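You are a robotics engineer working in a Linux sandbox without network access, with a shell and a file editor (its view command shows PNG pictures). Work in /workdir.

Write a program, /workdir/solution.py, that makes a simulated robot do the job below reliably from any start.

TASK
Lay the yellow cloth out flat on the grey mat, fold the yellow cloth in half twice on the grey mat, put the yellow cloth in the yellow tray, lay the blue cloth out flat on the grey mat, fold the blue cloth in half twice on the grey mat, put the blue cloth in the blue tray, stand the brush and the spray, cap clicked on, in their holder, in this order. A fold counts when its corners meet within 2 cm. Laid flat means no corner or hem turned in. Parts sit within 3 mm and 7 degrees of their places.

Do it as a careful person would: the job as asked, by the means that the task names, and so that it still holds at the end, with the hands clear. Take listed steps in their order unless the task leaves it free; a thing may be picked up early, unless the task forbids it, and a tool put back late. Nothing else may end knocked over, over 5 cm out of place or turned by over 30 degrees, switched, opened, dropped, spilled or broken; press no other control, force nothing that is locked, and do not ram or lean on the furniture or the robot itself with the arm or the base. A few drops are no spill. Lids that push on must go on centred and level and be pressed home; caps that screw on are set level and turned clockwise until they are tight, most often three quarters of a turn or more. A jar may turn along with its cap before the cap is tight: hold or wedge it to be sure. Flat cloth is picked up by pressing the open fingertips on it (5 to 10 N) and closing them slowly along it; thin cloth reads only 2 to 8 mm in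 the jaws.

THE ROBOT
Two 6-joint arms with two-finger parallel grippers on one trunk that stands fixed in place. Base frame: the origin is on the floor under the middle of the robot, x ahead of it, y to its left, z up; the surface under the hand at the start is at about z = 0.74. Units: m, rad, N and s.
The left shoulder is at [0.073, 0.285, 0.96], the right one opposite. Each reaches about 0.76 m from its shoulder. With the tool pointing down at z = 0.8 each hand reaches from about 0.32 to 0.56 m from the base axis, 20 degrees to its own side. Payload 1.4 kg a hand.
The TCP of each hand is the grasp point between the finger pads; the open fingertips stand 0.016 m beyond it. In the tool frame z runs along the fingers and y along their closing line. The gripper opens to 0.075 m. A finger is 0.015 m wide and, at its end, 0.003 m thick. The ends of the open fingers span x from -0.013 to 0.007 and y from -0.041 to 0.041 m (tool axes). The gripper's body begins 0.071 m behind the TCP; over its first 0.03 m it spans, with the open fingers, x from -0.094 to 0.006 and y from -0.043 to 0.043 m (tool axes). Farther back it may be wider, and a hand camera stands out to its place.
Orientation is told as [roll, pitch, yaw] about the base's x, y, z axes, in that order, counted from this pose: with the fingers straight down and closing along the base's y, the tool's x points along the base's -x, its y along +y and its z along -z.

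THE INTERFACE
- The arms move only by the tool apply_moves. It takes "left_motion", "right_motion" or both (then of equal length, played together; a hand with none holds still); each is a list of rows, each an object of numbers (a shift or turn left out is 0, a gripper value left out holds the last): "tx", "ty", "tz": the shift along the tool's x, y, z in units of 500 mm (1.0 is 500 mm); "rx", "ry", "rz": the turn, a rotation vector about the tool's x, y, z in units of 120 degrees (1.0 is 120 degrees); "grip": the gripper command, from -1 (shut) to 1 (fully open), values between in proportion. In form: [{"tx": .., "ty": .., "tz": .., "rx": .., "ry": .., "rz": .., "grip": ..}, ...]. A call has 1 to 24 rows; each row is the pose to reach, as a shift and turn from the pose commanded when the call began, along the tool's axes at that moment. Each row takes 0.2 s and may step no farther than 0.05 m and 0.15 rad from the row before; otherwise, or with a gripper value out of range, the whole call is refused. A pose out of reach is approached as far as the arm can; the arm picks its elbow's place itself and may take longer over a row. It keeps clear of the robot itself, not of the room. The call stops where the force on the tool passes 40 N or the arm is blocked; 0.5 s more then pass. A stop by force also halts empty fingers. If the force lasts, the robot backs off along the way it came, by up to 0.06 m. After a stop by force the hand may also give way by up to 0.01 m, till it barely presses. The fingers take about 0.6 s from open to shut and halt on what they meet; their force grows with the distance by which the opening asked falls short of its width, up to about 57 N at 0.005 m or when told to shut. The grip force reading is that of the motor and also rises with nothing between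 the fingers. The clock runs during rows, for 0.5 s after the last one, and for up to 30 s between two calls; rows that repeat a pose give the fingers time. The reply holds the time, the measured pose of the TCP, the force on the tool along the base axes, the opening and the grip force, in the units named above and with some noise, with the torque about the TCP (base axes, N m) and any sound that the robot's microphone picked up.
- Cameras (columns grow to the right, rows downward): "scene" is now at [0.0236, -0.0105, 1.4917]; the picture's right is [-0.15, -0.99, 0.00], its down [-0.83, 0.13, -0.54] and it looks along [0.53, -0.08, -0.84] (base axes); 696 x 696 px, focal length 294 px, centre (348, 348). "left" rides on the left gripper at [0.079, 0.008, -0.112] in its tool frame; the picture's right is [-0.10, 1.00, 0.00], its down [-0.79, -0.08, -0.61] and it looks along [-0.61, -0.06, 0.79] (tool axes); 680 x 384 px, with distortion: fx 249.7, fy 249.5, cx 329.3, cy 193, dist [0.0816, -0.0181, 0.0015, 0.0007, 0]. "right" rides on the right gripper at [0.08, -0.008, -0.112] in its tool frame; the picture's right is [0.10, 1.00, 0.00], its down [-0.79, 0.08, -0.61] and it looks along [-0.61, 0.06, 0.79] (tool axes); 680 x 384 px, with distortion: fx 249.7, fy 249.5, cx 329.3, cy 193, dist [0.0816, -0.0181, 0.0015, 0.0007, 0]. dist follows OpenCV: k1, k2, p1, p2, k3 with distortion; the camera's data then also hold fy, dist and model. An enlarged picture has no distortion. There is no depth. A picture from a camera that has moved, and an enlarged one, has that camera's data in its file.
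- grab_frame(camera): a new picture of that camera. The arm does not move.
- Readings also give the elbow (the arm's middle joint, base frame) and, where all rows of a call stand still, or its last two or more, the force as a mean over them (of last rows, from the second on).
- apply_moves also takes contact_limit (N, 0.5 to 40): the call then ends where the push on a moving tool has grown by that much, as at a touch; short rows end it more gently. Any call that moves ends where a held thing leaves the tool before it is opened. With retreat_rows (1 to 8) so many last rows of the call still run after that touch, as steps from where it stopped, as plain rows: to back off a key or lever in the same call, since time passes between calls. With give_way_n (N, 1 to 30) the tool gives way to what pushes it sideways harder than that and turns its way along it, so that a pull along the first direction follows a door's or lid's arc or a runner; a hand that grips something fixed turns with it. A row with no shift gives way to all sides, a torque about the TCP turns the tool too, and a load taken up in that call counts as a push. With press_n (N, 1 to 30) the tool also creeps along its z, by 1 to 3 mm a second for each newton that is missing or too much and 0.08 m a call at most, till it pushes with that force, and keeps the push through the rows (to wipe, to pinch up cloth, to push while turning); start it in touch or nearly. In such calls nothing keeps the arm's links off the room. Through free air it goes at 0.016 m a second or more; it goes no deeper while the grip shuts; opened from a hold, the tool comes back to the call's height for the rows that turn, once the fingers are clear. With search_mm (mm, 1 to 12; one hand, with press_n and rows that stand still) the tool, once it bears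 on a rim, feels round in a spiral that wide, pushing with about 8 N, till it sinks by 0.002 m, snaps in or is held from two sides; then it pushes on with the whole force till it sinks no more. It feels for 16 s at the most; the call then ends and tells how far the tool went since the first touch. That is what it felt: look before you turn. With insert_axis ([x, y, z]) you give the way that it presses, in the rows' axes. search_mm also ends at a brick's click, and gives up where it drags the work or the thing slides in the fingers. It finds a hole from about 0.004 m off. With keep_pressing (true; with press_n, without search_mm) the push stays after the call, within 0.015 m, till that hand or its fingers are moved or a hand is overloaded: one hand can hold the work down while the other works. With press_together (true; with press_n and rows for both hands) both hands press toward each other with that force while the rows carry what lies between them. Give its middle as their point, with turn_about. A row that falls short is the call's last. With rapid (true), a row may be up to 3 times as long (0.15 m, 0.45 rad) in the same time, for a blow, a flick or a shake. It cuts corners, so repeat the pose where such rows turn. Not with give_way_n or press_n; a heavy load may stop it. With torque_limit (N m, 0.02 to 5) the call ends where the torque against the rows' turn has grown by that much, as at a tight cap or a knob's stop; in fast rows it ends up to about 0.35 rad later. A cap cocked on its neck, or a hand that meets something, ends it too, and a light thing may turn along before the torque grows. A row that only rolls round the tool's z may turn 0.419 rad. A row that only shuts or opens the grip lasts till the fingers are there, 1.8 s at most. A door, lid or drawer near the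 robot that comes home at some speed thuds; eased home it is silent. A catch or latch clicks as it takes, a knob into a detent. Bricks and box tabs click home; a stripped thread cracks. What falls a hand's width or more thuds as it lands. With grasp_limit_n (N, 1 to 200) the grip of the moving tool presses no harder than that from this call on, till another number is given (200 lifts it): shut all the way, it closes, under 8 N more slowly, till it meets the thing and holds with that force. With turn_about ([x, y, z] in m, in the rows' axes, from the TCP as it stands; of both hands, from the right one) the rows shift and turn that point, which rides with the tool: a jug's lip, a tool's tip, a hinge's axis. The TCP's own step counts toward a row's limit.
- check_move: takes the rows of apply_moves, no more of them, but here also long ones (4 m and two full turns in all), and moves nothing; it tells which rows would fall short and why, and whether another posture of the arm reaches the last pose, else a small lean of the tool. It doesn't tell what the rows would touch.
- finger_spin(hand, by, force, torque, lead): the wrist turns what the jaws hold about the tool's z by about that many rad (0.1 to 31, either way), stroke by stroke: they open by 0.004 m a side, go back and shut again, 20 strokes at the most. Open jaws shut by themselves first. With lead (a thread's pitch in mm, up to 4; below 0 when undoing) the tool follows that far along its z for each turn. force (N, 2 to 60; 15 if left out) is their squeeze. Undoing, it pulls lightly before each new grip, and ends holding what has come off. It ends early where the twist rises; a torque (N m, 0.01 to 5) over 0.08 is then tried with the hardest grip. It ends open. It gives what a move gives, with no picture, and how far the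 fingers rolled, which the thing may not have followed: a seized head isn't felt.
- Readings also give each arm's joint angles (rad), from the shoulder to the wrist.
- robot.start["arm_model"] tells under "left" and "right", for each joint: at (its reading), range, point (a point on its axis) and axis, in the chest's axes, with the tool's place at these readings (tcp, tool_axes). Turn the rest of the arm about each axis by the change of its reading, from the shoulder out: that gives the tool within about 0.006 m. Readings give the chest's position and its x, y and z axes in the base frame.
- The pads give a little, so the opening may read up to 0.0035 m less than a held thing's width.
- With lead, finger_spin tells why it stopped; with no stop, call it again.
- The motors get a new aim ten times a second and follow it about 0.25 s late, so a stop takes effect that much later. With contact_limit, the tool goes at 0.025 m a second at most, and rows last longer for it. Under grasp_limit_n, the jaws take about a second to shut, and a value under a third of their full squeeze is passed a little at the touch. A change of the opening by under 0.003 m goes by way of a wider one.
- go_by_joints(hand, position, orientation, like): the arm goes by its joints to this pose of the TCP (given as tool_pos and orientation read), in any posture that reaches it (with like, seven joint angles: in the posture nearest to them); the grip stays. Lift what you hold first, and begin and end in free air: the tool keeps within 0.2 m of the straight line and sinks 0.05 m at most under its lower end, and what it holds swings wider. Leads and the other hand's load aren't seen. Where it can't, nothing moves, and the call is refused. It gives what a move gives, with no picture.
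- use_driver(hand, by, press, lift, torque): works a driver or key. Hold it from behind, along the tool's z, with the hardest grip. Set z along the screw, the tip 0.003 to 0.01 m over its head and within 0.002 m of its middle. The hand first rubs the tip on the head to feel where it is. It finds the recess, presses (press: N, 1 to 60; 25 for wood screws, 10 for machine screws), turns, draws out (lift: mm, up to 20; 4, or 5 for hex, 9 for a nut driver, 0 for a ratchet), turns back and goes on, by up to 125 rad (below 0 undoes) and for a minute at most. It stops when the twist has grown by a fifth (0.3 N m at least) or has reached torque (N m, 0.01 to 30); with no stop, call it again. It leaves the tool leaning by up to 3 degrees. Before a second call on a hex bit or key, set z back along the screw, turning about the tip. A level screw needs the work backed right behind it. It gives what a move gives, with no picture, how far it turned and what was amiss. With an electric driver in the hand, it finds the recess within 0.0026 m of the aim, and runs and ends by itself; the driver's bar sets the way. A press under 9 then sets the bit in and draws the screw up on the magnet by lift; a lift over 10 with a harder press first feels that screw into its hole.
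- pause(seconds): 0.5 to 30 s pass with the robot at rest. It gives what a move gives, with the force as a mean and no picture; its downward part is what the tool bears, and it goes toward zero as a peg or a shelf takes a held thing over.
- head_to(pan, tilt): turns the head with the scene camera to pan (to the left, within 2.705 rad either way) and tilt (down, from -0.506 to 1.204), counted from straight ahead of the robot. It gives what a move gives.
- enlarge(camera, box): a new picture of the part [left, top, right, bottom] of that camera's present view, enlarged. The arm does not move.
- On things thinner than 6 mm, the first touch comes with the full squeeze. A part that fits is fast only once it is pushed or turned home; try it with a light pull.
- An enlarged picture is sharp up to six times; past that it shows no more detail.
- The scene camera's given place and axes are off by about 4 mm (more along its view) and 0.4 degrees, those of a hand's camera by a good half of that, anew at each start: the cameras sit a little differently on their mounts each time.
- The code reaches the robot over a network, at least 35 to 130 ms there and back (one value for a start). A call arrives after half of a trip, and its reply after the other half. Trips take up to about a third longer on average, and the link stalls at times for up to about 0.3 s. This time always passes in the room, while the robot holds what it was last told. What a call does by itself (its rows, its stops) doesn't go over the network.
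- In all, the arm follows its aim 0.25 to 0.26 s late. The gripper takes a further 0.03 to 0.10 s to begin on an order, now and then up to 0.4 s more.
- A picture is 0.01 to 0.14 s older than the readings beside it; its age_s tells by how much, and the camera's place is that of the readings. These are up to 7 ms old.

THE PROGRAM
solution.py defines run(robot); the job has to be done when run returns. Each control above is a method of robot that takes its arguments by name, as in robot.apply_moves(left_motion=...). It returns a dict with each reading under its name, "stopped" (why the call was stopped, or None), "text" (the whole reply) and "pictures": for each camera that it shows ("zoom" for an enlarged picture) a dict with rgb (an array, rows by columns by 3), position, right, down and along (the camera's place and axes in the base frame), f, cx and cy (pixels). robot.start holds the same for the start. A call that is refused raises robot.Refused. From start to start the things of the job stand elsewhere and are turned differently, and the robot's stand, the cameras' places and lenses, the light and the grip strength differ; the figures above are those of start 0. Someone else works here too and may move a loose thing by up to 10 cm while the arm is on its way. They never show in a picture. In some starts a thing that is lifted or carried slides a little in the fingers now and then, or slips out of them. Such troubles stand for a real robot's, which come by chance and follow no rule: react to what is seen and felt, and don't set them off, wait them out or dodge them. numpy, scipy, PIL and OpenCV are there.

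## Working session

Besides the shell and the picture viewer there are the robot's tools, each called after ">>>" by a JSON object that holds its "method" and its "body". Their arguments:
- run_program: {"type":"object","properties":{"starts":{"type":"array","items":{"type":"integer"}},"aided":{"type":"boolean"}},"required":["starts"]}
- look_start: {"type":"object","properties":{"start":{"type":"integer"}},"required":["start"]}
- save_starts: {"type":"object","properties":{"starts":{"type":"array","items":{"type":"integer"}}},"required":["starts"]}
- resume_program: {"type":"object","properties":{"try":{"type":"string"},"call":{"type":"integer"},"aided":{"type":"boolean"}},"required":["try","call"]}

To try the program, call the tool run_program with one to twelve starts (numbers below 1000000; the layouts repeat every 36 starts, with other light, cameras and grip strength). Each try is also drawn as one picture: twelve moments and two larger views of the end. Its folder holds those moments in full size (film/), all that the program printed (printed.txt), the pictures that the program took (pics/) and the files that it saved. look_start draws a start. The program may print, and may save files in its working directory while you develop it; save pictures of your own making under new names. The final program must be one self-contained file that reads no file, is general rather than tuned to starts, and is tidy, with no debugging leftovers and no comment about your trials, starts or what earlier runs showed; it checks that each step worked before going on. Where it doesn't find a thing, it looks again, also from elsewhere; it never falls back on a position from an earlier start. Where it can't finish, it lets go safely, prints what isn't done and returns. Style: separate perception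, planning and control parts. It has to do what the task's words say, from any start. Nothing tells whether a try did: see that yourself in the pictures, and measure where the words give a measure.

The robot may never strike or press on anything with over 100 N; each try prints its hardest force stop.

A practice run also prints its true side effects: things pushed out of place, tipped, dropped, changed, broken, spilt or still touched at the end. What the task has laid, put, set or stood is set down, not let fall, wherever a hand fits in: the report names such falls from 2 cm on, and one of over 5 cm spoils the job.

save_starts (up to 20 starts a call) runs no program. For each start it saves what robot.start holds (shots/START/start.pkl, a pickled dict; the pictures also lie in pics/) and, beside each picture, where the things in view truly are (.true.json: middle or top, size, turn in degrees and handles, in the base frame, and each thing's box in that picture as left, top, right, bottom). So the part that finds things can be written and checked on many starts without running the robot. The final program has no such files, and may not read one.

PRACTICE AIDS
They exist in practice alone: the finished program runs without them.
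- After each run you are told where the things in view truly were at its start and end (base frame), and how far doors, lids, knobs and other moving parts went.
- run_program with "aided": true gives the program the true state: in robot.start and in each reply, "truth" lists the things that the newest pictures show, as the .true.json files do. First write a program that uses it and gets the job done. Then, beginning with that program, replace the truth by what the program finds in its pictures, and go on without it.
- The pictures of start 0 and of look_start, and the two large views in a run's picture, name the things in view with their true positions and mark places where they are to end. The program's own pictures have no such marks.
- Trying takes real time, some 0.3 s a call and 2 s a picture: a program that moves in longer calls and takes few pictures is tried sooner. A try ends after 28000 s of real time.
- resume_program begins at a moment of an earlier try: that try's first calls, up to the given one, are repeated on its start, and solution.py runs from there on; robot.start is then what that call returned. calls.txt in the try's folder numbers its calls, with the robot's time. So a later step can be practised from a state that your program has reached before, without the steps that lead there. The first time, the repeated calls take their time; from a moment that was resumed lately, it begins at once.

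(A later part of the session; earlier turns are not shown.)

```bash
cd /workdir && cat src/45_clothplan.py
```

```text
# ----------------------------------------------------------------------------
# Planning: spreading, folding and stowing a cloth
# ----------------------------------------------------------------------------

HEM_INSET = 0.009  # of the outer fingertip from both hems at a corner
TAUT = 0.012  # how much farther apart than the hem is long the soft arms are told to go
DRAG_HEIGHT, LIFT_HEIGHT, STOW_HEIGHT = 0.055, 0.27, 0.05
STOW_ROLL = 0.03  # lowers the finger that slides along the mat
UNHOOK = (0.09, 0.06)
FOLD_INSET = 0.014
ANGLES = [60, 70, 80, 120, 110, 100, 50, 90]
TRAILS = [0.0]  # the fingers' tilt against the way of a fold, which draws its lower layer out straight
RAMPS = (1.0, 0.55)  # shares of the full run-up for a shallow touchdown


@dataclass
class Carry:
    """A pinch by one or both hands, and the way they then go."""
    pinches: dict
    way: list  # poses per hand, step by step
    onward: np.ndarray  # the direction in which the cloth is laid down


@dataclass
class Hang(Carry):
    """A carry with the cloth taut between the hands; its way down is planned once the gap between them is known."""
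    yaws: dict
    end: np.ndarray  # where the middle between the hands ends
    length: float  # of the cloth below the hands
    gap: float  # between the hands
    ramp: float  # how much of the run-up for a shallow touchdown there is room for

    def stations(self, gap):
        """The way down: the tail meets the table at a shallow angle, so that it is drawn out and not tucked under."""
        steps = [(self.length + 0.03 + 0.06 * self.ramp, self.length + 0.035),
                 (self.length + 0.02 + 0.055 * self.ramp, self.length + 0.006),
                 (self.length + 0.005 * self.ramp, self.length - 0.022), (0.075, 0.06)]
        return [(self.end - self.onward * short, height, gap, 0.0, 0.0) for short, height in steps]


@dataclass
class Slide:
    """Shut fingertips that press on the cloth and shift it."""
    pinches: dict
    shifts: dict


def pair_way(room, stations, yaws, leans):
    """Both hands' poses along stations of (middle, height, gap, turn, forward tilt), or None."""
    way = []
    for middle, height, gap, turn, tilt in stations:
        points = {hand: at(middle + SIDE[hand] * gap / 2 * along(np.pi / 2 + turn), height) for hand in HANDS}
        holds = pair_of_holds(room, points, {hand: yaws[hand] + turn for hand in HANDS},
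                              {hand: leans[hand] * along(yaws[hand] + turn) + tilt * along(turn) for hand in HANDS})
        if holds is None:
            return None
        way.append({hand: hold.pose() for hand, hold in holds.items()})
    halfway = ({hand: a[hand].towards(b[hand], 0.5) for hand in HANDS} for a, b in zip(way, way[1:]))
    return way if all(map(room.apart, halfway)) else None


def rising(start, end, count=3):
    """Stations from one to the other that gain their height and their gap early."""
    return [tuple(a + (min(1.0, 1.5 * share) if k in (1, 2) else share) * (b - a) for k, (a, b) in enumerate(zip(start, end)))
            for share in np.linspace(0, 1, count + 1)]


def station_of(pinches, height):
    across = pinches["left"].place - pinches["right"].place
    return (pinches["left"].place + pinches["right"].place) / 2, height, norm(across), wrap(heading(across) - np.pi / 2), 0.0


def flat_places(mat):
    """Where a flat cloth is best laid: on the mat, or else near it."""
    y = np.clip(0.0, mat.middle[1] - 0.012, mat.middle[1] + 0.012)
    return [np.array([mat.middle[0] + x, y]) for x in (-0.005, -0.02, 0.012, -0.035, 0.03, 0.055, -0.06, 0.08)]


def hem_pinches(room, cloth, hem, way):
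    """Pinches at the hem's ends, for laying it away from the robot (way 1) or toward it (-1), and their cost; or None."""
    ends, ways = (dict(zip(HANDS, pair[::-int(way)])) for pair in (hem.ends, hem.ways))
    if abs(wrap(heading(ends["left"] - ends["right"]) - np.pi / 2)) > 1.75:
        return None
    options = {}
    for hand in HANDS:
        best, inward = heading(ways[hand]), way * SIDE[hand] * -left_of(ways[hand])
        target = ends[hand] + HEM_INSET * ways[hand] + (HEM_INSET + PINCH_OPENING / 2) * inward
        options[hand] = pinch_options(room, hand, cloth, target, best + np.add.outer([0, np.pi], [-0.5, -0.25, 0, 0.25, 0.5]).ravel(),
                                      lambda yaw: 8 * wrap(yaw - best, np.pi) ** 2 + 1.7 * (np.cos(yaw - best) < 0))
    pair = pair_of_pinches(room, options)
    return pair and (*pair, {hand: wrap(pair[1][hand].yaw - heading(ways[hand]) - SIDE[hand] * np.pi / 2) for hand in HANDS})


def spreading(room, hand, inner, yaw, onward):
    """Ways to open the jaws on the table while the inner finger stays at this place."""
    anchor = -np.sign(left_of(along(yaw)) @ onward)
    end = inner - anchor * PINCH_OPENING / 2 * left_of(along(yaw))
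    rows = leaning_pinches(room, hand, [inner - 0.035 * onward, end], yaw, anchor=anchor)
    return [row[-1] for row in rows if abs(row[-1].yaw - yaw) < 1e-6]


def plan_laying(room, hang, gap):
    """The way down with this gap between the hands, and the pinches that are undone at its end; or None."""
    spreads = [spreading(room, hand, hang.end + [0, SIDE[hand] * gap / 2], hang.yaws[hand], hang.onward) for hand in HANDS]
    spread = next((dict(zip(HANDS, pair)) for pair in itertools.product(*spreads)
                   if room.apart({hand: pinch.pose(0, 0) for hand, pinch in zip(HANDS, pair)})), None)
    way = spread and pair_way(room, hang.stations(gap), hang.yaws, {hand: spread[hand].lean for hand in HANDS})
    return way and (way, spread)


def plan_hang(room, cloth, hem):
    """Lift the cloth by the ends of this hem and lay it down on the mat. Returns the cost and the plan, or None."""
    plans, length = [], CLOTH_SIDE - HEM_INSET - PINCH_OPENING
    gap = min(CLOTH_SIDE, hem.length + 0.04) - 2 * HEM_INSET
    for way in (1.0, -1.0):
        pair = hem_pinches(room, cloth, hem, way)
        for ramp, (rank, target) in itertools.product(RAMPS, enumerate(flat_places(room.mat))) if pair else ():
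            cost, pinches, yaws = pair
            onward, start = np.array([way, 0.0]), station_of(pinches, 0.04)
            hang = Hang(pinches, [], onward, yaws, target + onward * (length - CLOTH_SIDE / 2), length, gap, ramp)
            laying = plan_laying(room, hang, gap)
            hang.way = laying and pair_way(room, rising(start, hang.stations(gap + TAUT)[0]), yaws,
                                           {hand: laying[1][hand].lean for hand in HANDS})
            if hang.way:
                plans.append((cost + 0.1 * rank + 2 * (1 - ramp) + 0.3 * abs(start[3]), hang))
                break
    return min(plans, key=lambda plan: plan[0], default=None)


def span_way(room, hang, gap):
    """The way down, with this gap, for a cloth that is not held by a hem; or None."""
    return pair_way(room, hang.stations(gap) + [(hang.end, 0.012, gap, 0.0, 0.0)], hang.yaws, dict.fromkeys(HANDS, 0.1))


def plan_span(room, cloth, tips):
    """Lift a tangled cloth by two far tips, draw it taut between them and lay it down; or None."""
    places = sorted((cloth.within(tip, 0.036) for tip in tips), key=lambda place: -place[1])
    options = {}
    for hand, place, other in zip(HANDS, places, places[::-1]):
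        turns = (0.0, 0.4, -0.4, 0.8, -0.8, 1.2, -1.2, np.pi)
        options[hand] = sorted(((abs(turn) + 2 * (pinch.lean - 0.1) ** 2, pinch) for turn in turns
                                for pinch, in leaning_pinches(room, hand, [place], heading(other - place) + turn)),
                               key=lambda option: option[0])
    pair = pair_of_pinches(room, options)
    for target, way in itertools.product(flat_places(room.mat), (1.0, -1.0)) if pair else ():
        start, onward = station_of(pair[1], 0.04), np.array([way, 0.0])
        yaws = {hand: pinch.yaw - start[3] for hand, pinch in pair[1].items()}
        hang = Hang(pair[1], [], onward, yaws, target + 0.06 * onward, 0.175, start[2], 0.5)
        hang.way = span_way(room, hang, hang.gap) and pair_way(room, rising(start, hang.stations(hang.gap)[0]), yaws,
                                                               dict.fromkeys(HANDS, 0.1))
        if hang.way:
            return hang
    return None


def plan_drag(room, hand, cloth, corner, end, height):
    """Draw the cloth by a corner to this place, at first so high; or None."""
    onward, best = unit(end - corner.place), heading(corner.inward) + np.pi / 2
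    turn = wrap(heading(onward) - heading(-corner.inward))
    options = pinch_options(room, hand, cloth, corner.place,
                            [best + more + half for more in (-0.6, -0.3, 0, 0.3, 0.6) for half in (0, np.pi)],
                            lambda yaw: 2 * wrap(yaw - best, np.pi) ** 2, NARROW_OPENING)
    for _, pinch in options[:8]:
        route = [(pinch.place, DRAG_HEIGHT, 0.0), (end - 0.02 * onward, DRAG_HEIGHT, turn), (end, 0.012, turn)]
        if height > DRAG_HEIGHT:
            route[1:1] = [(end - onward * (height - 0.04), height, turn), (end - onward * (height - 0.08), height - 0.06, turn)]
        holds = [reachable_hold(room, hand, at(place, z), pinch.yaw + more) for place, z, more in route]
        if all(holds) and all(room.way_in({hand: pose}) is not None for pose in (pinch.pose(0.04), holds[-1].pose())):
            return Carry({hand: pinch}, [{hand: pose} for pose in (pinch.pose(0.03), *(hold.pose() for hold in holds))], onward)
    return None


def plan_unhook(room, cloth, tray):
    """Lift the cloth straight up beside a tray that it lies on, and set it down nearer to the mat; or None."""
    hand, rim = "left" if tray.middle[1] > room.mat.middle[1] else "right", contact(cloth, tray)
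    away = unit(turned(np.sign(tray.offset(rim)) * (abs(tray.offset(rim)) > 0.9 * abs(tray.offset(rim)).max()), tray.yaw))
    onward, bearing = unit(0.5 * away + unit(room.mat.place([-0.06, 0.0]) - rim)), azimuth(room, hand, rim)
    height, length = UNHOOK
    options = pinch_options(room, hand, cloth, rim + 0.025 * away, bearing + np.arange(-1.6, 1.7, 0.4), lambda yaw: 0.2 * abs(yaw - bearing))
    for _, pinch in options[:8]:
        route = [(pinch.place, height), (pinch.place + (length - 0.02) * onward, height), (pinch.place + length * onward, 0.02)]
        holds = [reachable_hold(room, hand, at(place, z), pinch.yaw) for place, z in route]
        if all(holds) and all(room.way_in({hand: pose}) is not None for pose in (pinch.pose(0.04), holds[-1].pose())):
            return Carry({hand: pinch}, [{hand: hold.pose()} for hold in holds], onward)
    return None


def sweeps(cloth, end, things):
    """Whether the cloth would be drawn over one of these places on its way."""
    hull = cv2.convexHull(np.vstack([cloth.outline[::5], end]).astype(np.float32))
    return any(cv2.pointPolygonTest(hull, (float(x), float(y)), True) > -0.008 for x, y in things)


def plan_opening_drag(room, cloth, things, height, shunned):
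    """The drag onto the mat that is likeliest to open the cloth, rather not by a corner at the shunned places; or None."""
    options = []
    for corner in cloth.corners:
        merit = 0.5 * corner.quality + 0.2 * (2.2 - corner.angle) - sum(norm(corner.place - place) < 0.04 for place in shunned)
        for offset in itertools.product(np.arange(-0.12, 0.13, 0.04), repeat=2):
            end = room.mat.place(offset)
            way = unit(end - corner.place)
            if norm(end - corner.place) > 0.08 and corner.angle < 2.3:
                fitness = 1.5 * abs(way[1]) if height > DRAG_HEIGHT else unit(corner.place - cloth.middle) @ way
                cost = 6 * norm(end - 0.17 * way - room.mat.middle) - fitness - merit
                options.append((cost + sweeps(cloth, end, things), corner, end))
    tried = []
    for _, corner, end in sorted(options, key=lambda option: option[0]):
        for hand in sorted(HANDS, key=lambda hand: -SIDE[hand] * (corner.place[1] + end[1] / 2)):
            base = room.arms[hand].base[:2]
            if max(norm(end - base), norm(corner.place - base) - 0.04) < 0.6 and tried.count((corner.index, hand)) < 4:
                tried.append((corner.index, hand))
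                plan = plan_drag(room, hand, cloth, corner, end, height)
                if plan:
                    return plan
    return None


def plan_slide(room, spots, shifts):
    """Both hands' fingertips on these two spots, to go on by these shifts; or None."""
    plans = []
    for order in ((0, 1), (1, 0)):
        if spots[order[0]][1] < spots[order[1]][1] - 0.06:
            continue
        options = {hand: [] for hand in HANDS}
        for (hand, k), turn in itertools.product(zip(HANDS, order), (0, -0.5, 0.5, -1.0, 1.0)):
            yaw = azimuth(room, hand, spots[k]) + turn
            place = spots[k] + 0.004 * along(yaw)
            options[hand] += [(2 * (pinch.lean - 0.15) ** 2 + 0.2 * abs(turn), pinch) for pinch, _ in
                              leaning_pinches(room, hand, [place, place + shifts[k]], yaw, opening=0.0) if pinch.lean > 0.05]
        pair = pair_of_pinches(room, {hand: sorted(found, key=lambda option: option[0]) for hand, found in options.items()})
        moves = {hand: shifts[k] for hand, k in zip(HANDS, order)}
        if pair and room.apart({hand: pinch.pose().moved(np.r_[moves[hand], 0.0]) for hand, pinch in pair[1].items()}):
            plans.append((pair[0], Slide(pair[1], moves)))
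    return min(plans, key=lambda plan: plan[0])[1] if plans else None


def spot_within(cloth, start, way):
    """The first place from start along this way that has room for a fingertip on the cloth."""
    places = start + np.outer(np.arange(-0.01, 0.09, 0.001), way)
    return places[(cloth.grid.look_up(cloth.depth, places) > 0.008).argmax()]


def plan_stretch(room, cloth, quad):
    """Pin one end of the shortest side and pull at the other, nearer to the pleat, to draw that out; or None."""
    k = int(quad.lengths.argmin())
    a, b, beyond_b, beyond_a = np.roll(quad.corners, -k, 0)
    shares = np.linspace(0.08, 0.92, 40)
    lines = np.array([a + s * (b - a) + t * (beyond_a - a) for s in shares for t in (0.08, 0.16, 0.24, 0.32)])
    creases = cloth.grid.look_up(cloth.creases, lines).reshape(len(shares), -1).mean(1) ** 2
    if creases @ shares > 0.5 * creases.sum():
        a, b, beyond_a, beyond_b = b, a, beyond_b, beyond_a
    for pulled, pinned in ((0.05, 0.05), (0.05, 0.25), (0.25, 0.25), (0.25, 0.5), (0.5, 0.5), (0.05, 0.6), (0.25, 0.9)):
        start, opposite, pin = a + pulled * (beyond_a - a), b + pulled * (beyond_b - b), b + pinned * (beyond_b - b)
        way, missing = unit(start - opposite), CLOTH_SIDE - norm(start - opposite)
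        for back in (0.0, 0.06) if missing > 0.003 else ():
            spots = [spot_within(cloth, start, -way), spot_within(cloth, pin + (0.012 + back) * way, way)]
            plan = plan_slide(room, spots, [(missing + 0.006) * way, np.zeros(2)])
            if plan:
                return plan
    return None


def plan_corner_pull(room, cloth, quad, k):
    """Pin the cloth and pull a rumpled corner out along the diagonal; or None."""
    start, way = quad.corners[k], quad.inward(k)
    pull = -(min(quad.corner_gaps[k], 0.03) + 0.006) * way
    plans = (plan_slide(room, [spot_within(cloth, start, way), start + far * turned(way, angle)], [pull, np.zeros(2)])
             for far, angle in ((0.25, 0.0), (0.18, 0.0), (0.2, 0.45), (0.2, -0.45)))
    return next(filter(None, plans), None)


def plan_corner_lift(room, cloth, quad, k):
    """A pinch that raises a corner off the mat, so that a tip which is turned under falls open; or None."""
    options, outer = [], quad.corners[k] + (max(quad.corner_gaps[k], 0.014) + 0.026) * quad.inward(k)
    for hand, half, turn in itertools.product(HANDS, (1, -1), (0.0, 0.35, -0.35)):
        way = turned(quad.inward(k), turn)
        place = outer + PINCH_OPENING / 2 * way
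        options += [(abs(wrap(pinch.yaw - azimuth(room, hand, place))) + 2 * abs(pinch.lean - 0.1) + 4 * abs(turn), hand, pinch)
                    for _, pinch in leaning_pinches(room, hand, [place + PINCH_OPENING / 2 * way, place],
                                                    heading(way) - half * np.pi / 2, anchor=half)]
    plans = ({hand: pinch} for _, hand, pinch in sorted(options, key=lambda option: option[0])[:6]
             if room.way_in({hand: pinch.pose(0.04)}) is not None)
    return next(plans, None)


def skew_of(quad, mat):
    return wrap(heading(quad.midpoints[0] - quad.midpoints[2]) - mat.yaw, np.pi / 2)


def plan_shift(room, cloth, quad):
    """Draw the spread cloth toward the mat's middle, and square with it, by the two corners that lead; or None."""
    way = flat_places(room.mat)[0] - quad.middle
    k = quad.facing(way)
    ends = [(quad.corners[j], quad.inward(j)) for j in (k, (k + 1) % 4)]
    for share, inset in itertools.product((1.0, 0.5), (0.0, 0.2)):
        shift, turn = share * unit(way) * min(norm(way), 0.09), -share * np.clip(skew_of(quad, room.mat), -0.3, 0.3)
        spots = [spot_within(cloth, corner + inset * (other - corner), inward) for (corner, inward), (other, _) in zip(ends, ends[::-1])]
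        plan = plan_slide(room, spots, [quad.middle + shift + turned(spot - quad.middle, turn) - spot for spot in spots])
        if plan:
            return plan
    return None


def fold_pinches(room, ends):
    """Pinches that close across the line between these ends, and their cost; or None."""
    inset = FOLD_INSET * unit(ends[0] - ends[1])
    places = sorted([ends[0] - inset, ends[1] + inset], key=lambda place: -place[1])
    options = {hand: sorted(((2 * (pinch.lean - 0.15) ** 2, pinch) for pinch, in
                             leaning_pinches(room, hand, [place], heading(other - place), opening=NARROW_OPENING)),
                            key=lambda option: option[0])
               for hand, place, other in zip(HANDS, places, places[::-1])}
    return pair_of_pinches(room, options)


def plan_fold(room, pinches, target, onward, ramp, trail=0.0):
    """Lift a cloth double by pinches on its middle line and lay it down with its middle at target; or None."""
    start, pleat = station_of(pinches, 0.03), NARROW_OPENING / 2
    gap, turn = start[2] + 0.003, start[3] + wrap(heading(onward) - start[3], np.pi)
    length = CLOTH_SIDE / 2 - pleat
    end = target + onward * (length - CLOTH_SIDE / 4)
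    steps = [(length + 0.11 * ramp, length + 0.02, 0.0), (length + 0.015 + 0.05 * ramp, length + 0.003, 0.3),
             (length + 0.02, length - 0.015, 0.6), (length / 2 + 0.03, length / 2, 1.0), (0.055, 0.03, 1.0), (0.016, 0.026, 1.0), (0.0, 0.009, 1.0),
             (-0.004, 0.013, 1.0), (-pleat - 0.008, 0.014, 1.0)]  # the open jaws topple the pleat, clear of the upper layer
    stations = [(end - onward * short, height, gap, turn, -share * trail * onward @ along(turn)) for short, height, share in steps]
    yaws, leans = ({hand: value(pinch) for hand, pinch in pinches.items()}
                   for value in (lambda pinch: pinch.yaw - start[3], lambda pinch: pinch.lean))
    way = (pair_way(room, stations[:1], yaws, leans) and pair_way(room, stations[-1:], yaws, leans)
           and pair_way(room, rising((start[0], length + 0.025, gap, start[3], 0.0), stations[0], 2) + stations[1:], yaws, leans))
    return way and Carry(pinches, [{hand: pinch.pose(0.03) for hand, pinch in pinches.items()}] + way, onward)


def trail_of(plan):
    """How far the fingers of the more upright hand trail as a fold is set down."""
    return [round(float(np.arcsin(-pose.R[:2, 2] @ plan.onward)), 2) for pose in plan.way[-3].values()]


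def fold_places(mat, onward, length):
    """Places on the mat for the middle of a folded cloth, so long, whose fold leads onward; the best in reach first."""
    free = MAT_HALF - 0.012 - CLOTH_SIDE * abs(onward) / 4 - length * abs(onward[::-1]) / 2
    places = [mat.place(free * share) for share in itertools.product((-1, -0.5, 0, 0.5, 1), repeat=2)]
    return sorted(places, key=lambda place: norm(place - [0.42, 0.0]))


def plan_first_fold(room, quad, side):
    """Fold the flat cloth and lay it turned so that both hands can take it for the second fold; or None."""
    k = quad.facing(np.array([0.0, 1.0]))
    pair = fold_pinches(room, quad.midpoints[[k, k - 2]])
    for trail, way, ramp, angle in itertools.product(TRAILS, (side, -side), RAMPS, np.radians(ANGLES)) if pair else ():
        onward, places = along(way * angle), []
        for place in fold_places(room.mat, onward, CLOTH_SIDE):
            places += [place] * all(norm(place - other) > 0.017 for other in places)
        for target in places[:5]:
            plan = plan_fold(room, pair[1], target, onward, ramp, trail)
            second = target + np.outer([1, -1], onward) * CLOTH_SIDE / 4
            if plan and all(fold_pinches(room, second + [shift, 0]) for shift in (0.008, -0.008)):
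                return plan
    return None


def plan_second_fold(room, spine, hem, tray):
    """Fold the once-folded cloth across, and lay it so that it can be drawn to the tray by its closed corner; or None."""
    pair = fold_pinches(room, [spine, hem])
    side, closed = np.sign(tray.middle[1] - room.mat.middle[1]), np.sign(spine[1] - hem[1]) * np.pi / 4
    for ramp, angle in itertools.product(RAMPS, side * np.radians([45, 60, 25, 10, -10]) - closed) if pair else ():
        outward = along(angle + closed)
        places = fold_places(room.mat, along(angle), CLOTH_SIDE / 2)
        for target in sorted(places, key=lambda place: norm(place - room.mat.place([-0.04, 0.05 * side]))):
            plan = plan_fold(room, pair[1], target, along(angle), ramp)
            if plan and plan_stow(room, target + (CLOTH_SIDE / 8 ** 0.5 + 0.008) * outward, -outward, tray):
                return plan
    return None


def plan_stow(room, corner, inward, tray):
    """Gather the folded cloth's closed corner from outside, and draw it over the rim and along the tray's diagonal; or None."""
    hand = "left" if tray.middle[1] > room.mat.middle[1] else "right"
    onward = max((unit(turned(c, tray.yaw)) for c in SQUARE), key=lambda way: way @ unit(tray.middle - corner - 0.1 * inward))
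    held, turn = PINCH_OPENING - 0.008, wrap(heading(onward) - heading(-inward))
    end = tray.middle + onward * (CLOTH_SIDE / 8 ** 0.5 - held + 0.01)
    yaws = heading(inward) + np.array([1, -1]) * np.pi / 2
    for yaw in sorted(yaws, key=lambda yaw: abs(wrap(yaw - azimuth(room, hand, corner)))):
        anchor = np.sign(left_of(along(yaw)) @ inward)
        place = corner + (held - PINCH_OPENING / 2) * inward + 0.002 * along(yaw)
        for pinch, in leaning_pinches(room, hand, [place], yaw, anchor=anchor, roll=anchor * STOW_ROLL)[:3]:
            start = pinch.pose(0.03, 0.0).tip[:2]
            route = [(start - 0.015 * inward, STOW_HEIGHT, 0.0), (end - 0.17 * onward, STOW_HEIGHT, turn),
                     (end - 0.08 * onward, STOW_HEIGHT, turn), (end - 0.015 * onward, 0.034, turn), (end, TRAY_FLOOR + 0.008, turn)]
            if (start - route[1][0]) @ onward > 0:
                del route[1]
            holds = [reachable_hold(room, hand, at(place, z), pinch.yaw + more) for place, z, more in route]
            if all(holds) and room.way_in({hand: pinch.pose(0.04)}) is not None:
                return Carry({hand: pinch}, [{hand: hold.pose()} for hold in holds], onward)
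    return None
```

```bash
cd /workdir && cat src/00_head.py src/50_control.py src/60_setup.py
```

```text
"""Fold two cloths into their trays, then stand the brush and the capped spray in their holder.

Parts: geometry and models, perception, planning, control, and the job itself.
Lengths are in metres, in a frame in which the mat lies level at TABLE.
"""
import itertools
import re
from collections import Counter
from dataclasses import dataclass, replace

import cv2
import numpy as np
from scipy import ndimage
from scipy.optimize import least_squares
from scipy.spatial.transform import Rotation

HANDS = ("left", "right")
SIDE = {"left": 1.0, "right": -1.0}
TABLE = 0.74
MAT_HALF = 0.17
UP = np.array([0.0, 0.0, 1.0])


class Failed(Exception):
    """A step did not work and has no further remedy."""


# ----------------------------------------------------------------------------
# Control: moves, cameras and touches
# ----------------------------------------------------------------------------

ROW_TIME, MAX_ROWS = 0.2, 24


def grip_value(opening):
    return float(np.clip(2 * opening / FULL_OPENING - 1, -1, 1))


class Motion:
    """Moves the hands between true poses, keeping track of what is commanded."""

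    def __init__(self, robot):
        self.robot = robot
        self.reply = robot.start
        self.arms = {hand: Arm(hand) for hand in HANDS}
        self.command = {hand: self.reading(hand) for hand in HANDS}
        self.adrift = dict.fromkeys(HANDS, False)
        self.opening = {hand: FULL_OPENING if self.width(hand) > 0.07 else self.width(hand) for hand in HANDS}

    def call(self, name, **arguments):
        reply = getattr(self.robot, name)(**arguments)
        if "left_tool_pos" in reply:
            self.reply = reply
        return reply

    def reading(self, hand):
        turn = Rotation.from_euler("xyz", self.reply[hand + "_orientation"]).as_matrix()
        return Pose(np.array(self.reply[hand + "_tool_pos"], float), turn @ POINTING_DOWN)

    def pose(self, hand):
        return self.arms[hand].true_pose(self.reading(hand))

    def width(self, hand):
        return self.reply[hand + "_gripper_width"]

    def force(self, hand):
        return np.array(self.reply[hand + "_force"], float)

    def _rows(self, hand, steps):
        start, rows = self.command[hand], []
        for pose, opening in steps:
            shift = start.R.T @ (pose.p - start.p) / 0.5
            turn = rot_vector(start.R.T @ pose.R) / np.radians(120)
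            values = map(float, (*shift, *turn, grip_value(opening)))
            rows.append(dict(zip(("tx", "ty", "tz", "rx", "ry", "rz", "grip"), values)))
        return rows

    def _short_rows(self, rows, scale):
        """The rows cut up so that none steps too far, each with the number of the row that it came from."""
        last, result = self.command, []
        for number, row in enumerate(rows):
            poses = {hand: self.arms[hand].within_reach(pose) for hand, (pose, _) in row.items()}
            count = 1 + int(max(max(norm(pose.p - last[hand].p) / 0.049, norm(rot_vector(last[hand].R.T @ pose.R)) / 0.147)
                                for hand, pose in poses.items()) / scale)
            result += [(number, {hand: (last[hand].towards(pose, (k + 1) / count), row[hand][1]) for hand, pose in poses.items()})
                       for k in range(count)]
            last = poses
        return result

    def play(self, steps, persist=False, **options):
        """Run rows of (commanded pose, opening) per hand. Returns why they ended early, or None.

        With persist they go on after a row that falls short or in which the jaws come up empty.
        """
        rows = [{hand: way[min(k, len(way) - 1)] for hand, way in steps.items()} for k in range(max(map(len, steps.values())))]
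        while rows:
            short = self._short_rows(rows, 3 if options.get("rapid") else 1)
            numbers, part = zip(*short[:MAX_ROWS])
            reply = self.call("apply_moves", **{hand + "_motion": self._rows(hand, [row[hand] for row in part])
                                                for hand in steps}, **options)
            cut = reply["stopped"] or " ".join(f"{key} {reply[key]}" for key in reply if "out of reach" in key)
            row = re.search(r"row (\d+)", cut)
            done = int(np.clip(int(row.group(1)), 1, len(part))) if row else len(part)
            for hand in steps:
                self.command[hand], self.opening[hand] = part[done - 1][hand]
            for hand in HANDS:
                if reply["stopped"] or f"{hand} hand" in cut:
                    self.command[hand] = self.reading(hand)
                    self.adrift[hand] |= not reply["stopped"]
            if cut and not (persist and ("out of reach" in cut or "left the tool" in cut)):
                return cut
            rows = rows[numbers[done - 1] + 1:] if cut else [row for _, row in short[MAX_ROWS:]]
        return None

    def resume_command(self, hand):
        """In free air, command the pose anew if a row has fallen short or the hand is far from it."""
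        if self.adrift[hand] or norm(self.lead(hand).p) > 0.025:
            command = self.command[hand]
            angles = Rotation.from_matrix(command.R @ POINTING_DOWN).as_euler("xyz")
            try:
                self.call("go_by_joints", hand=hand, position=command.p.tolist(), orientation=angles.tolist(),
                          like=list(self.reply[hand + "_joint angles"]))
                self.adrift[hand] = False
            except self.robot.Refused:
                pass

    def steps(self, ways, speed, openings=None, leads=None):
        """Rows through the true poses in ways, all hands passing theirs together."""
        rows = {hand: [] for hand in ways}
        last, passed = dict(self.command), {hand: self.reading(hand) for hand in ways}
        for poses in zip(*ways.values()):
            aims = {hand: self.arms[hand].reading_for(pose) for hand, pose in zip(ways, poses)}
            goal = {hand: aim.led(leads[hand]) if leads else self.arms[hand].overcoming(passed[hand], aim)
                    for hand, aim in aims.items()}
            passed = aims
            count = max(max(norm(goal[hand].p - last[hand].p) / (speed * ROW_TIME),
                            norm(rot_vector(last[hand].R.T @ goal[hand].R)) / 0.14) for hand in ways)
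            count = max(1, int(np.ceil(count)))
            for hand in ways:
                opening = (openings or {}).get(hand, self.opening[hand])
                rows[hand] += [(last[hand].towards(goal[hand], (k + 1) / count), opening) for k in range(count)]
            last.update(goal)
        return rows

    def move(self, ways, speed=0.22, openings=None, leads=None, **options):
        return self.play(self.steps(ways, speed, openings, leads), **options)

    def travel(self, ways, openings=None, **options):
        """Go through these true poses in free air, turning the joints evenly."""
        rows = {hand: [] for hand in ways}
        last = {hand: self.arms[hand].joints(self.command[hand]) for hand in ways}
        for poses in zip(*ways.values()):
            goal = {hand: self.arms[hand].joints(self.arms[hand].reading_for(pose)) for hand, pose in zip(ways, poses)}
            for count in itertools.count(1):
                part = {hand: [self.arms[hand].chain(q)[0] for q in np.linspace(last[hand], goal[hand], count + 1)]
                        for hand in ways}
                if all(norm(b.p - a.p) < 0.06 and norm(rot_vector(a.R.T @ b.R)) < 0.24
                       for way in part.values() for a, b in zip(way, way[1:])):
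                    break
            for hand in ways:
                rows[hand] += [(pose, (openings or {}).get(hand, self.opening[hand])) for pose in part[hand][1:]]
            last = goal
        for hand, way in rows.items():
            (end, opening), before = way.pop(), way[-1][0] if way else self.command[hand]
            way += [(before.towards(end, share), opening) for share in (0.55, 0.85, 1.0, 1.0)]
        return self.play(rows, rapid=True, **options)

    def lead(self, hand):
        """How far the command is ahead of the reading."""
        command, reading = self.command[hand], self.reading(hand)
        return Pose(command.p - reading.p, command.R @ reading.R.T)

    def press(self, poses, force):
        """From just above, press down at these true poses. Returns the leads that keep the push."""
        lags = {hand: self.lead(hand) for hand in poses}
        leads = {hand: lags[hand].led(self.arms[hand].give(pose, -force * UP)) for hand, pose in poses.items()}
        rows = self.steps({hand: [pose] for hand, pose in poses.items()}, 0.1, leads=lags)
        for hand, pose in poses.items():
            touch, opening = rows[hand][-1]
            push = self.arms[hand].reading_for(pose).led(leads[hand])
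            rows[hand] += [(touch, opening), (push, opening)]
        self.play(rows)
        return leads

    def settle(self, goals, reach=0.0015, turn=0.006, tries=4):
        """Push the commands on until the hands, which trail them, stand at these true poses."""
        goals = {hand: self.arms[hand].reading_for(pose) for hand, pose in goals.items()}
        for _ in range(tries):
            steps = {}
            for hand, goal in goals.items():
                arm, now = self.arms[hand], self.reading(hand)
                if norm(goal.tip - now.tip) > reach or norm(rot_vector(goal.R @ now.R.T)) > turn:
                    q, aimed = arm.joints(now), arm.joints(self.command[hand])
                    error = np.clip(arm.joints(goal) - q, -0.03, 0.03)
                    lead = np.sign(error) * np.clip(np.sign(error) * (aimed - q), 0.6 * arm.LAG, 3 * arm.LAG)
                    aim = arm.chain(np.where(abs(error) > min(0.0012, reach), q + error + lead, aimed))[0]
                    steps[hand] = [(aim, self.opening[hand])]
            if not steps:
                return None
            cut = self.play(steps)
            if cut:
                return cut
        return None

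    def grip(self, openings, rows=1, **options):
        """Take the jaws to these openings evenly, with the hands standing still."""
        return self.play({hand: [(self.command[hand], self.opening[hand] + (goal - self.opening[hand]) * (k + 1) / rows)
                                 for k in range(rows)] for hand, goal in openings.items()}, **options)


class Cameras:
    """Takes pictures and gives them their cameras' true poses."""

    def __init__(self, motion):
        self.motion = motion
        self.correction = Pose(np.zeros(3), np.eye(3))
        self.wide, self.head = {}, None

    def _take(self, camera, name, **arguments):
        reply = self.motion.call(name, camera=camera, **arguments)
        view = View(next(iter(reply["pictures"].values())))
        if camera == "scene":
            view.pose = Pose(view.told.p + self.correction.p, self.correction.R @ view.told.R)
        else:
            view.pose = self.motion.arms[camera].true_camera(self.motion.reading(camera), view.told)
        return view

    def whole(self, camera):
        self.wide[camera] = self._take(camera, "grab_frame")
        return self.wide[camera]

    def enlarged(self, camera, box):
        return self._take(camera, "enlarge", box=[int(round(v)) for v in box])

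    def scene(self, places, border=0.0, height=0.0):
        """An enlarged scene picture that holds these places on the table."""
        wide = self.wide["scene"]
        corners = [at(place + border * corner, z) for place in np.atleast_2d(places)
                   for corner in SQUARE for z in (0.0, height)]
        pixels = wide.project(corners)
        size = len(wide.rgb)
        half = float(np.clip(np.ptp(pixels, axis=0).max() / 2, size / 12, size / 2))
        middle = np.clip((pixels.min(0) + pixels.max(0)) / 2, half, size - half)
        return self.enlarged("scene", [*(middle - half), *(middle + half)])

    def glance(self, find):
        """Turn the head this way and that until find(view) gives something, and turn it back."""
        pan, tilt = self.head
        for more_pan, more_tilt in ((0.0, 0.0), (0.4, -0.1), (-0.4, -0.1)):
            self.motion.call("head_to", pan=pan + more_pan, tilt=tilt + more_tilt)
            found = find(self.enlarged("scene", [140, 140, 556, 556]))
            if found:
                break
        self.motion.call("head_to", pan=pan, tilt=tilt)
        return found

    def close_up(self, hand, points):
        """An enlarged picture from a hand that holds these points."""
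        wide = self.whole(hand)
        pixels, size = wide.project(points), np.array(wide.rgb.shape[1::-1])
        half = size / 2 * np.clip((np.ptp(pixels, axis=0) / size).max(), 0.25, 0.7)
        middle = np.clip((pixels.min(0) + pixels.max(0)) / 2, half, size - half)
        return self.enlarged(hand, [*(middle - half), *(middle + half)])


def by_hand(way):
    """A list of poses per hand, from a list of steps that each give every hand's pose."""
    return {hand: [step[hand] for step in way] for hand in way[0]}


class Hands:
    """Takes the hands between their parking places and the work."""

    def __init__(self, motion, cameras, room):
        self.motion, self.cameras, self.room = motion, cameras, room

    def approach(self, poses, openings=None):
        """Whether the hands got from their parking places to these poses."""
        via = self.room.way_in(poses)
        if via is None: DBG(' APPROACH no way')  #DEV
        if via is None or self.motion.travel(by_hand(via + [poses]), openings, persist=True):
            return False
        for hand in poses:
            self.motion.resume_command(hand)
        if any(norm(self.motion.pose(hand).tip - pose.tip) > 0.02 for hand, pose in poses.items()): DBG(' APPROACH off', [((self.motion.pose(hand).tip - pose.tip) * 1e3).round() for hand, pose in poses.items()])  #DEV
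        return all(norm(self.motion.pose(hand).tip - pose.tip) < 0.035 for hand, pose in poses.items())

    def park(self, hands, rise=0.0):
        motion, poses = self.motion, {hand: self.motion.pose(hand) for hand in hands}
        if rise:
            poses = {hand: self.room.raised(hand, pose, rise * UP) or pose.moved(rise * UP) for hand, pose in poses.items()}
            motion.move(by_hand([poses]), speed=0.15, persist=True)
        parked, via = {hand: parking_pose(hand) for hand in hands}, self.room.way_in(poses)
        if via is None and len(hands) > 1:
            for hand in sorted(hands, key=lambda hand: poses[hand].p[0]):
                self.park([hand])
            return
        motion.travel(by_hand((via or []) + [parked]), persist=True)
        for hand in hands:
            motion.resume_command(hand)

def sighting_poses(arm, mat):
    """Hand poses of varied posture from which the camera sees most of the mat."""
    wishes = [(-0.16, 0.08, 0.20, 0.1, 0.15), (-0.08, 0.07, 0.15, 1.3, 0.15), (-0.05, 0.10, 0.13, 0.7, 0.45),
              (-0.14, -0.04, 0.16, 0.0, 0.35), (-0.02, 0.00, 0.13, 1.0, 0.10), (-0.12, 0.02, 0.21, 0.6, 0.20),
              (-0.10, 0.13, 0.14, 0.9, 0.05)]
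    poses = []
    for x, y, height, yaw, lean in wishes:
        point = at(mat.place([x, y * arm.side]), height)
        point[0] = max(point[0], 0.26)
        options = (Pose(point, tool_axes(-arm.side * yaw, lean + more)) for more in np.arange(0, 0.5, 0.05))
        poses += list(itertools.islice((pose for pose in options if arm.margin(pose) > 0.15), 1))
    return poses


def set_up(motion, cameras):
    """Clear the view, find the mat and calibrate the scene camera and both arms against it."""
    motion.move({hand: [parking_pose(hand)] for hand in HANDS}, openings=dict.fromkeys(HANDS, FULL_OPENING))
    for pan, tilt in ((-0.1, 1.0), (0.1, 0.9), (-0.3, 0.9)):
        motion.call("head_to", pan=pan, tilt=tilt)
        mat = find_mat(cameras.whole("scene"))
        view = mat and cameras.scene(mat.middle, MAT_HALF + 0.04)
        fit = mat and fit_camera_to_mat(view, mat, (25, 12, 5, 3))
        if fit:
            break
    else:
        raise Failed("the mat was not found")
    cameras.head = pan, tilt
    shift = (view.told.p - fit[0].p) * [1, 1, 0]
    mat.middle = mat.middle + shift[:2]
    cameras.correction = Pose(fit[0].p + shift - view.told.p, fit[0].R @ view.told.R.T)
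    cameras.wide["scene"].pose = fit[0].moved(shift)
    for hand in HANDS:
        arm, sightings = motion.arms[hand], []
        fingertips = fingertip_gaps(cameras.enlarged(hand, [250, 120, 420, 216]), motion.reading(hand),
                                    motion.width(hand))
        for pose in sighting_poses(arm, mat):
            motion.travel({hand: [pose]})
            view = cameras.whole(hand)
            fit = fit_camera_to_mat(view, mat, (32, 15, 6, 3), gripper_shadow(view))
            if fit:
                sightings.append(Sighting(motion.reading(hand), view.told, *fit))
                arm.errors = fit_arm_errors(arm, sightings, fingertips)
        DBG(hand, len(sightings), 'sightings, last err', fit and np.degrees(rot_vector(fit[0].R @ view.pose.R.T)).round(2), fit and ((fit[0].p - view.pose.p) * 1e3).round(1), bool(fingertips))
        if len(sightings) < 3:
            raise Failed(f"the {hand} camera does not see the mat")
        motion.travel({hand: [parking_pose(hand)]})
    return mat
```

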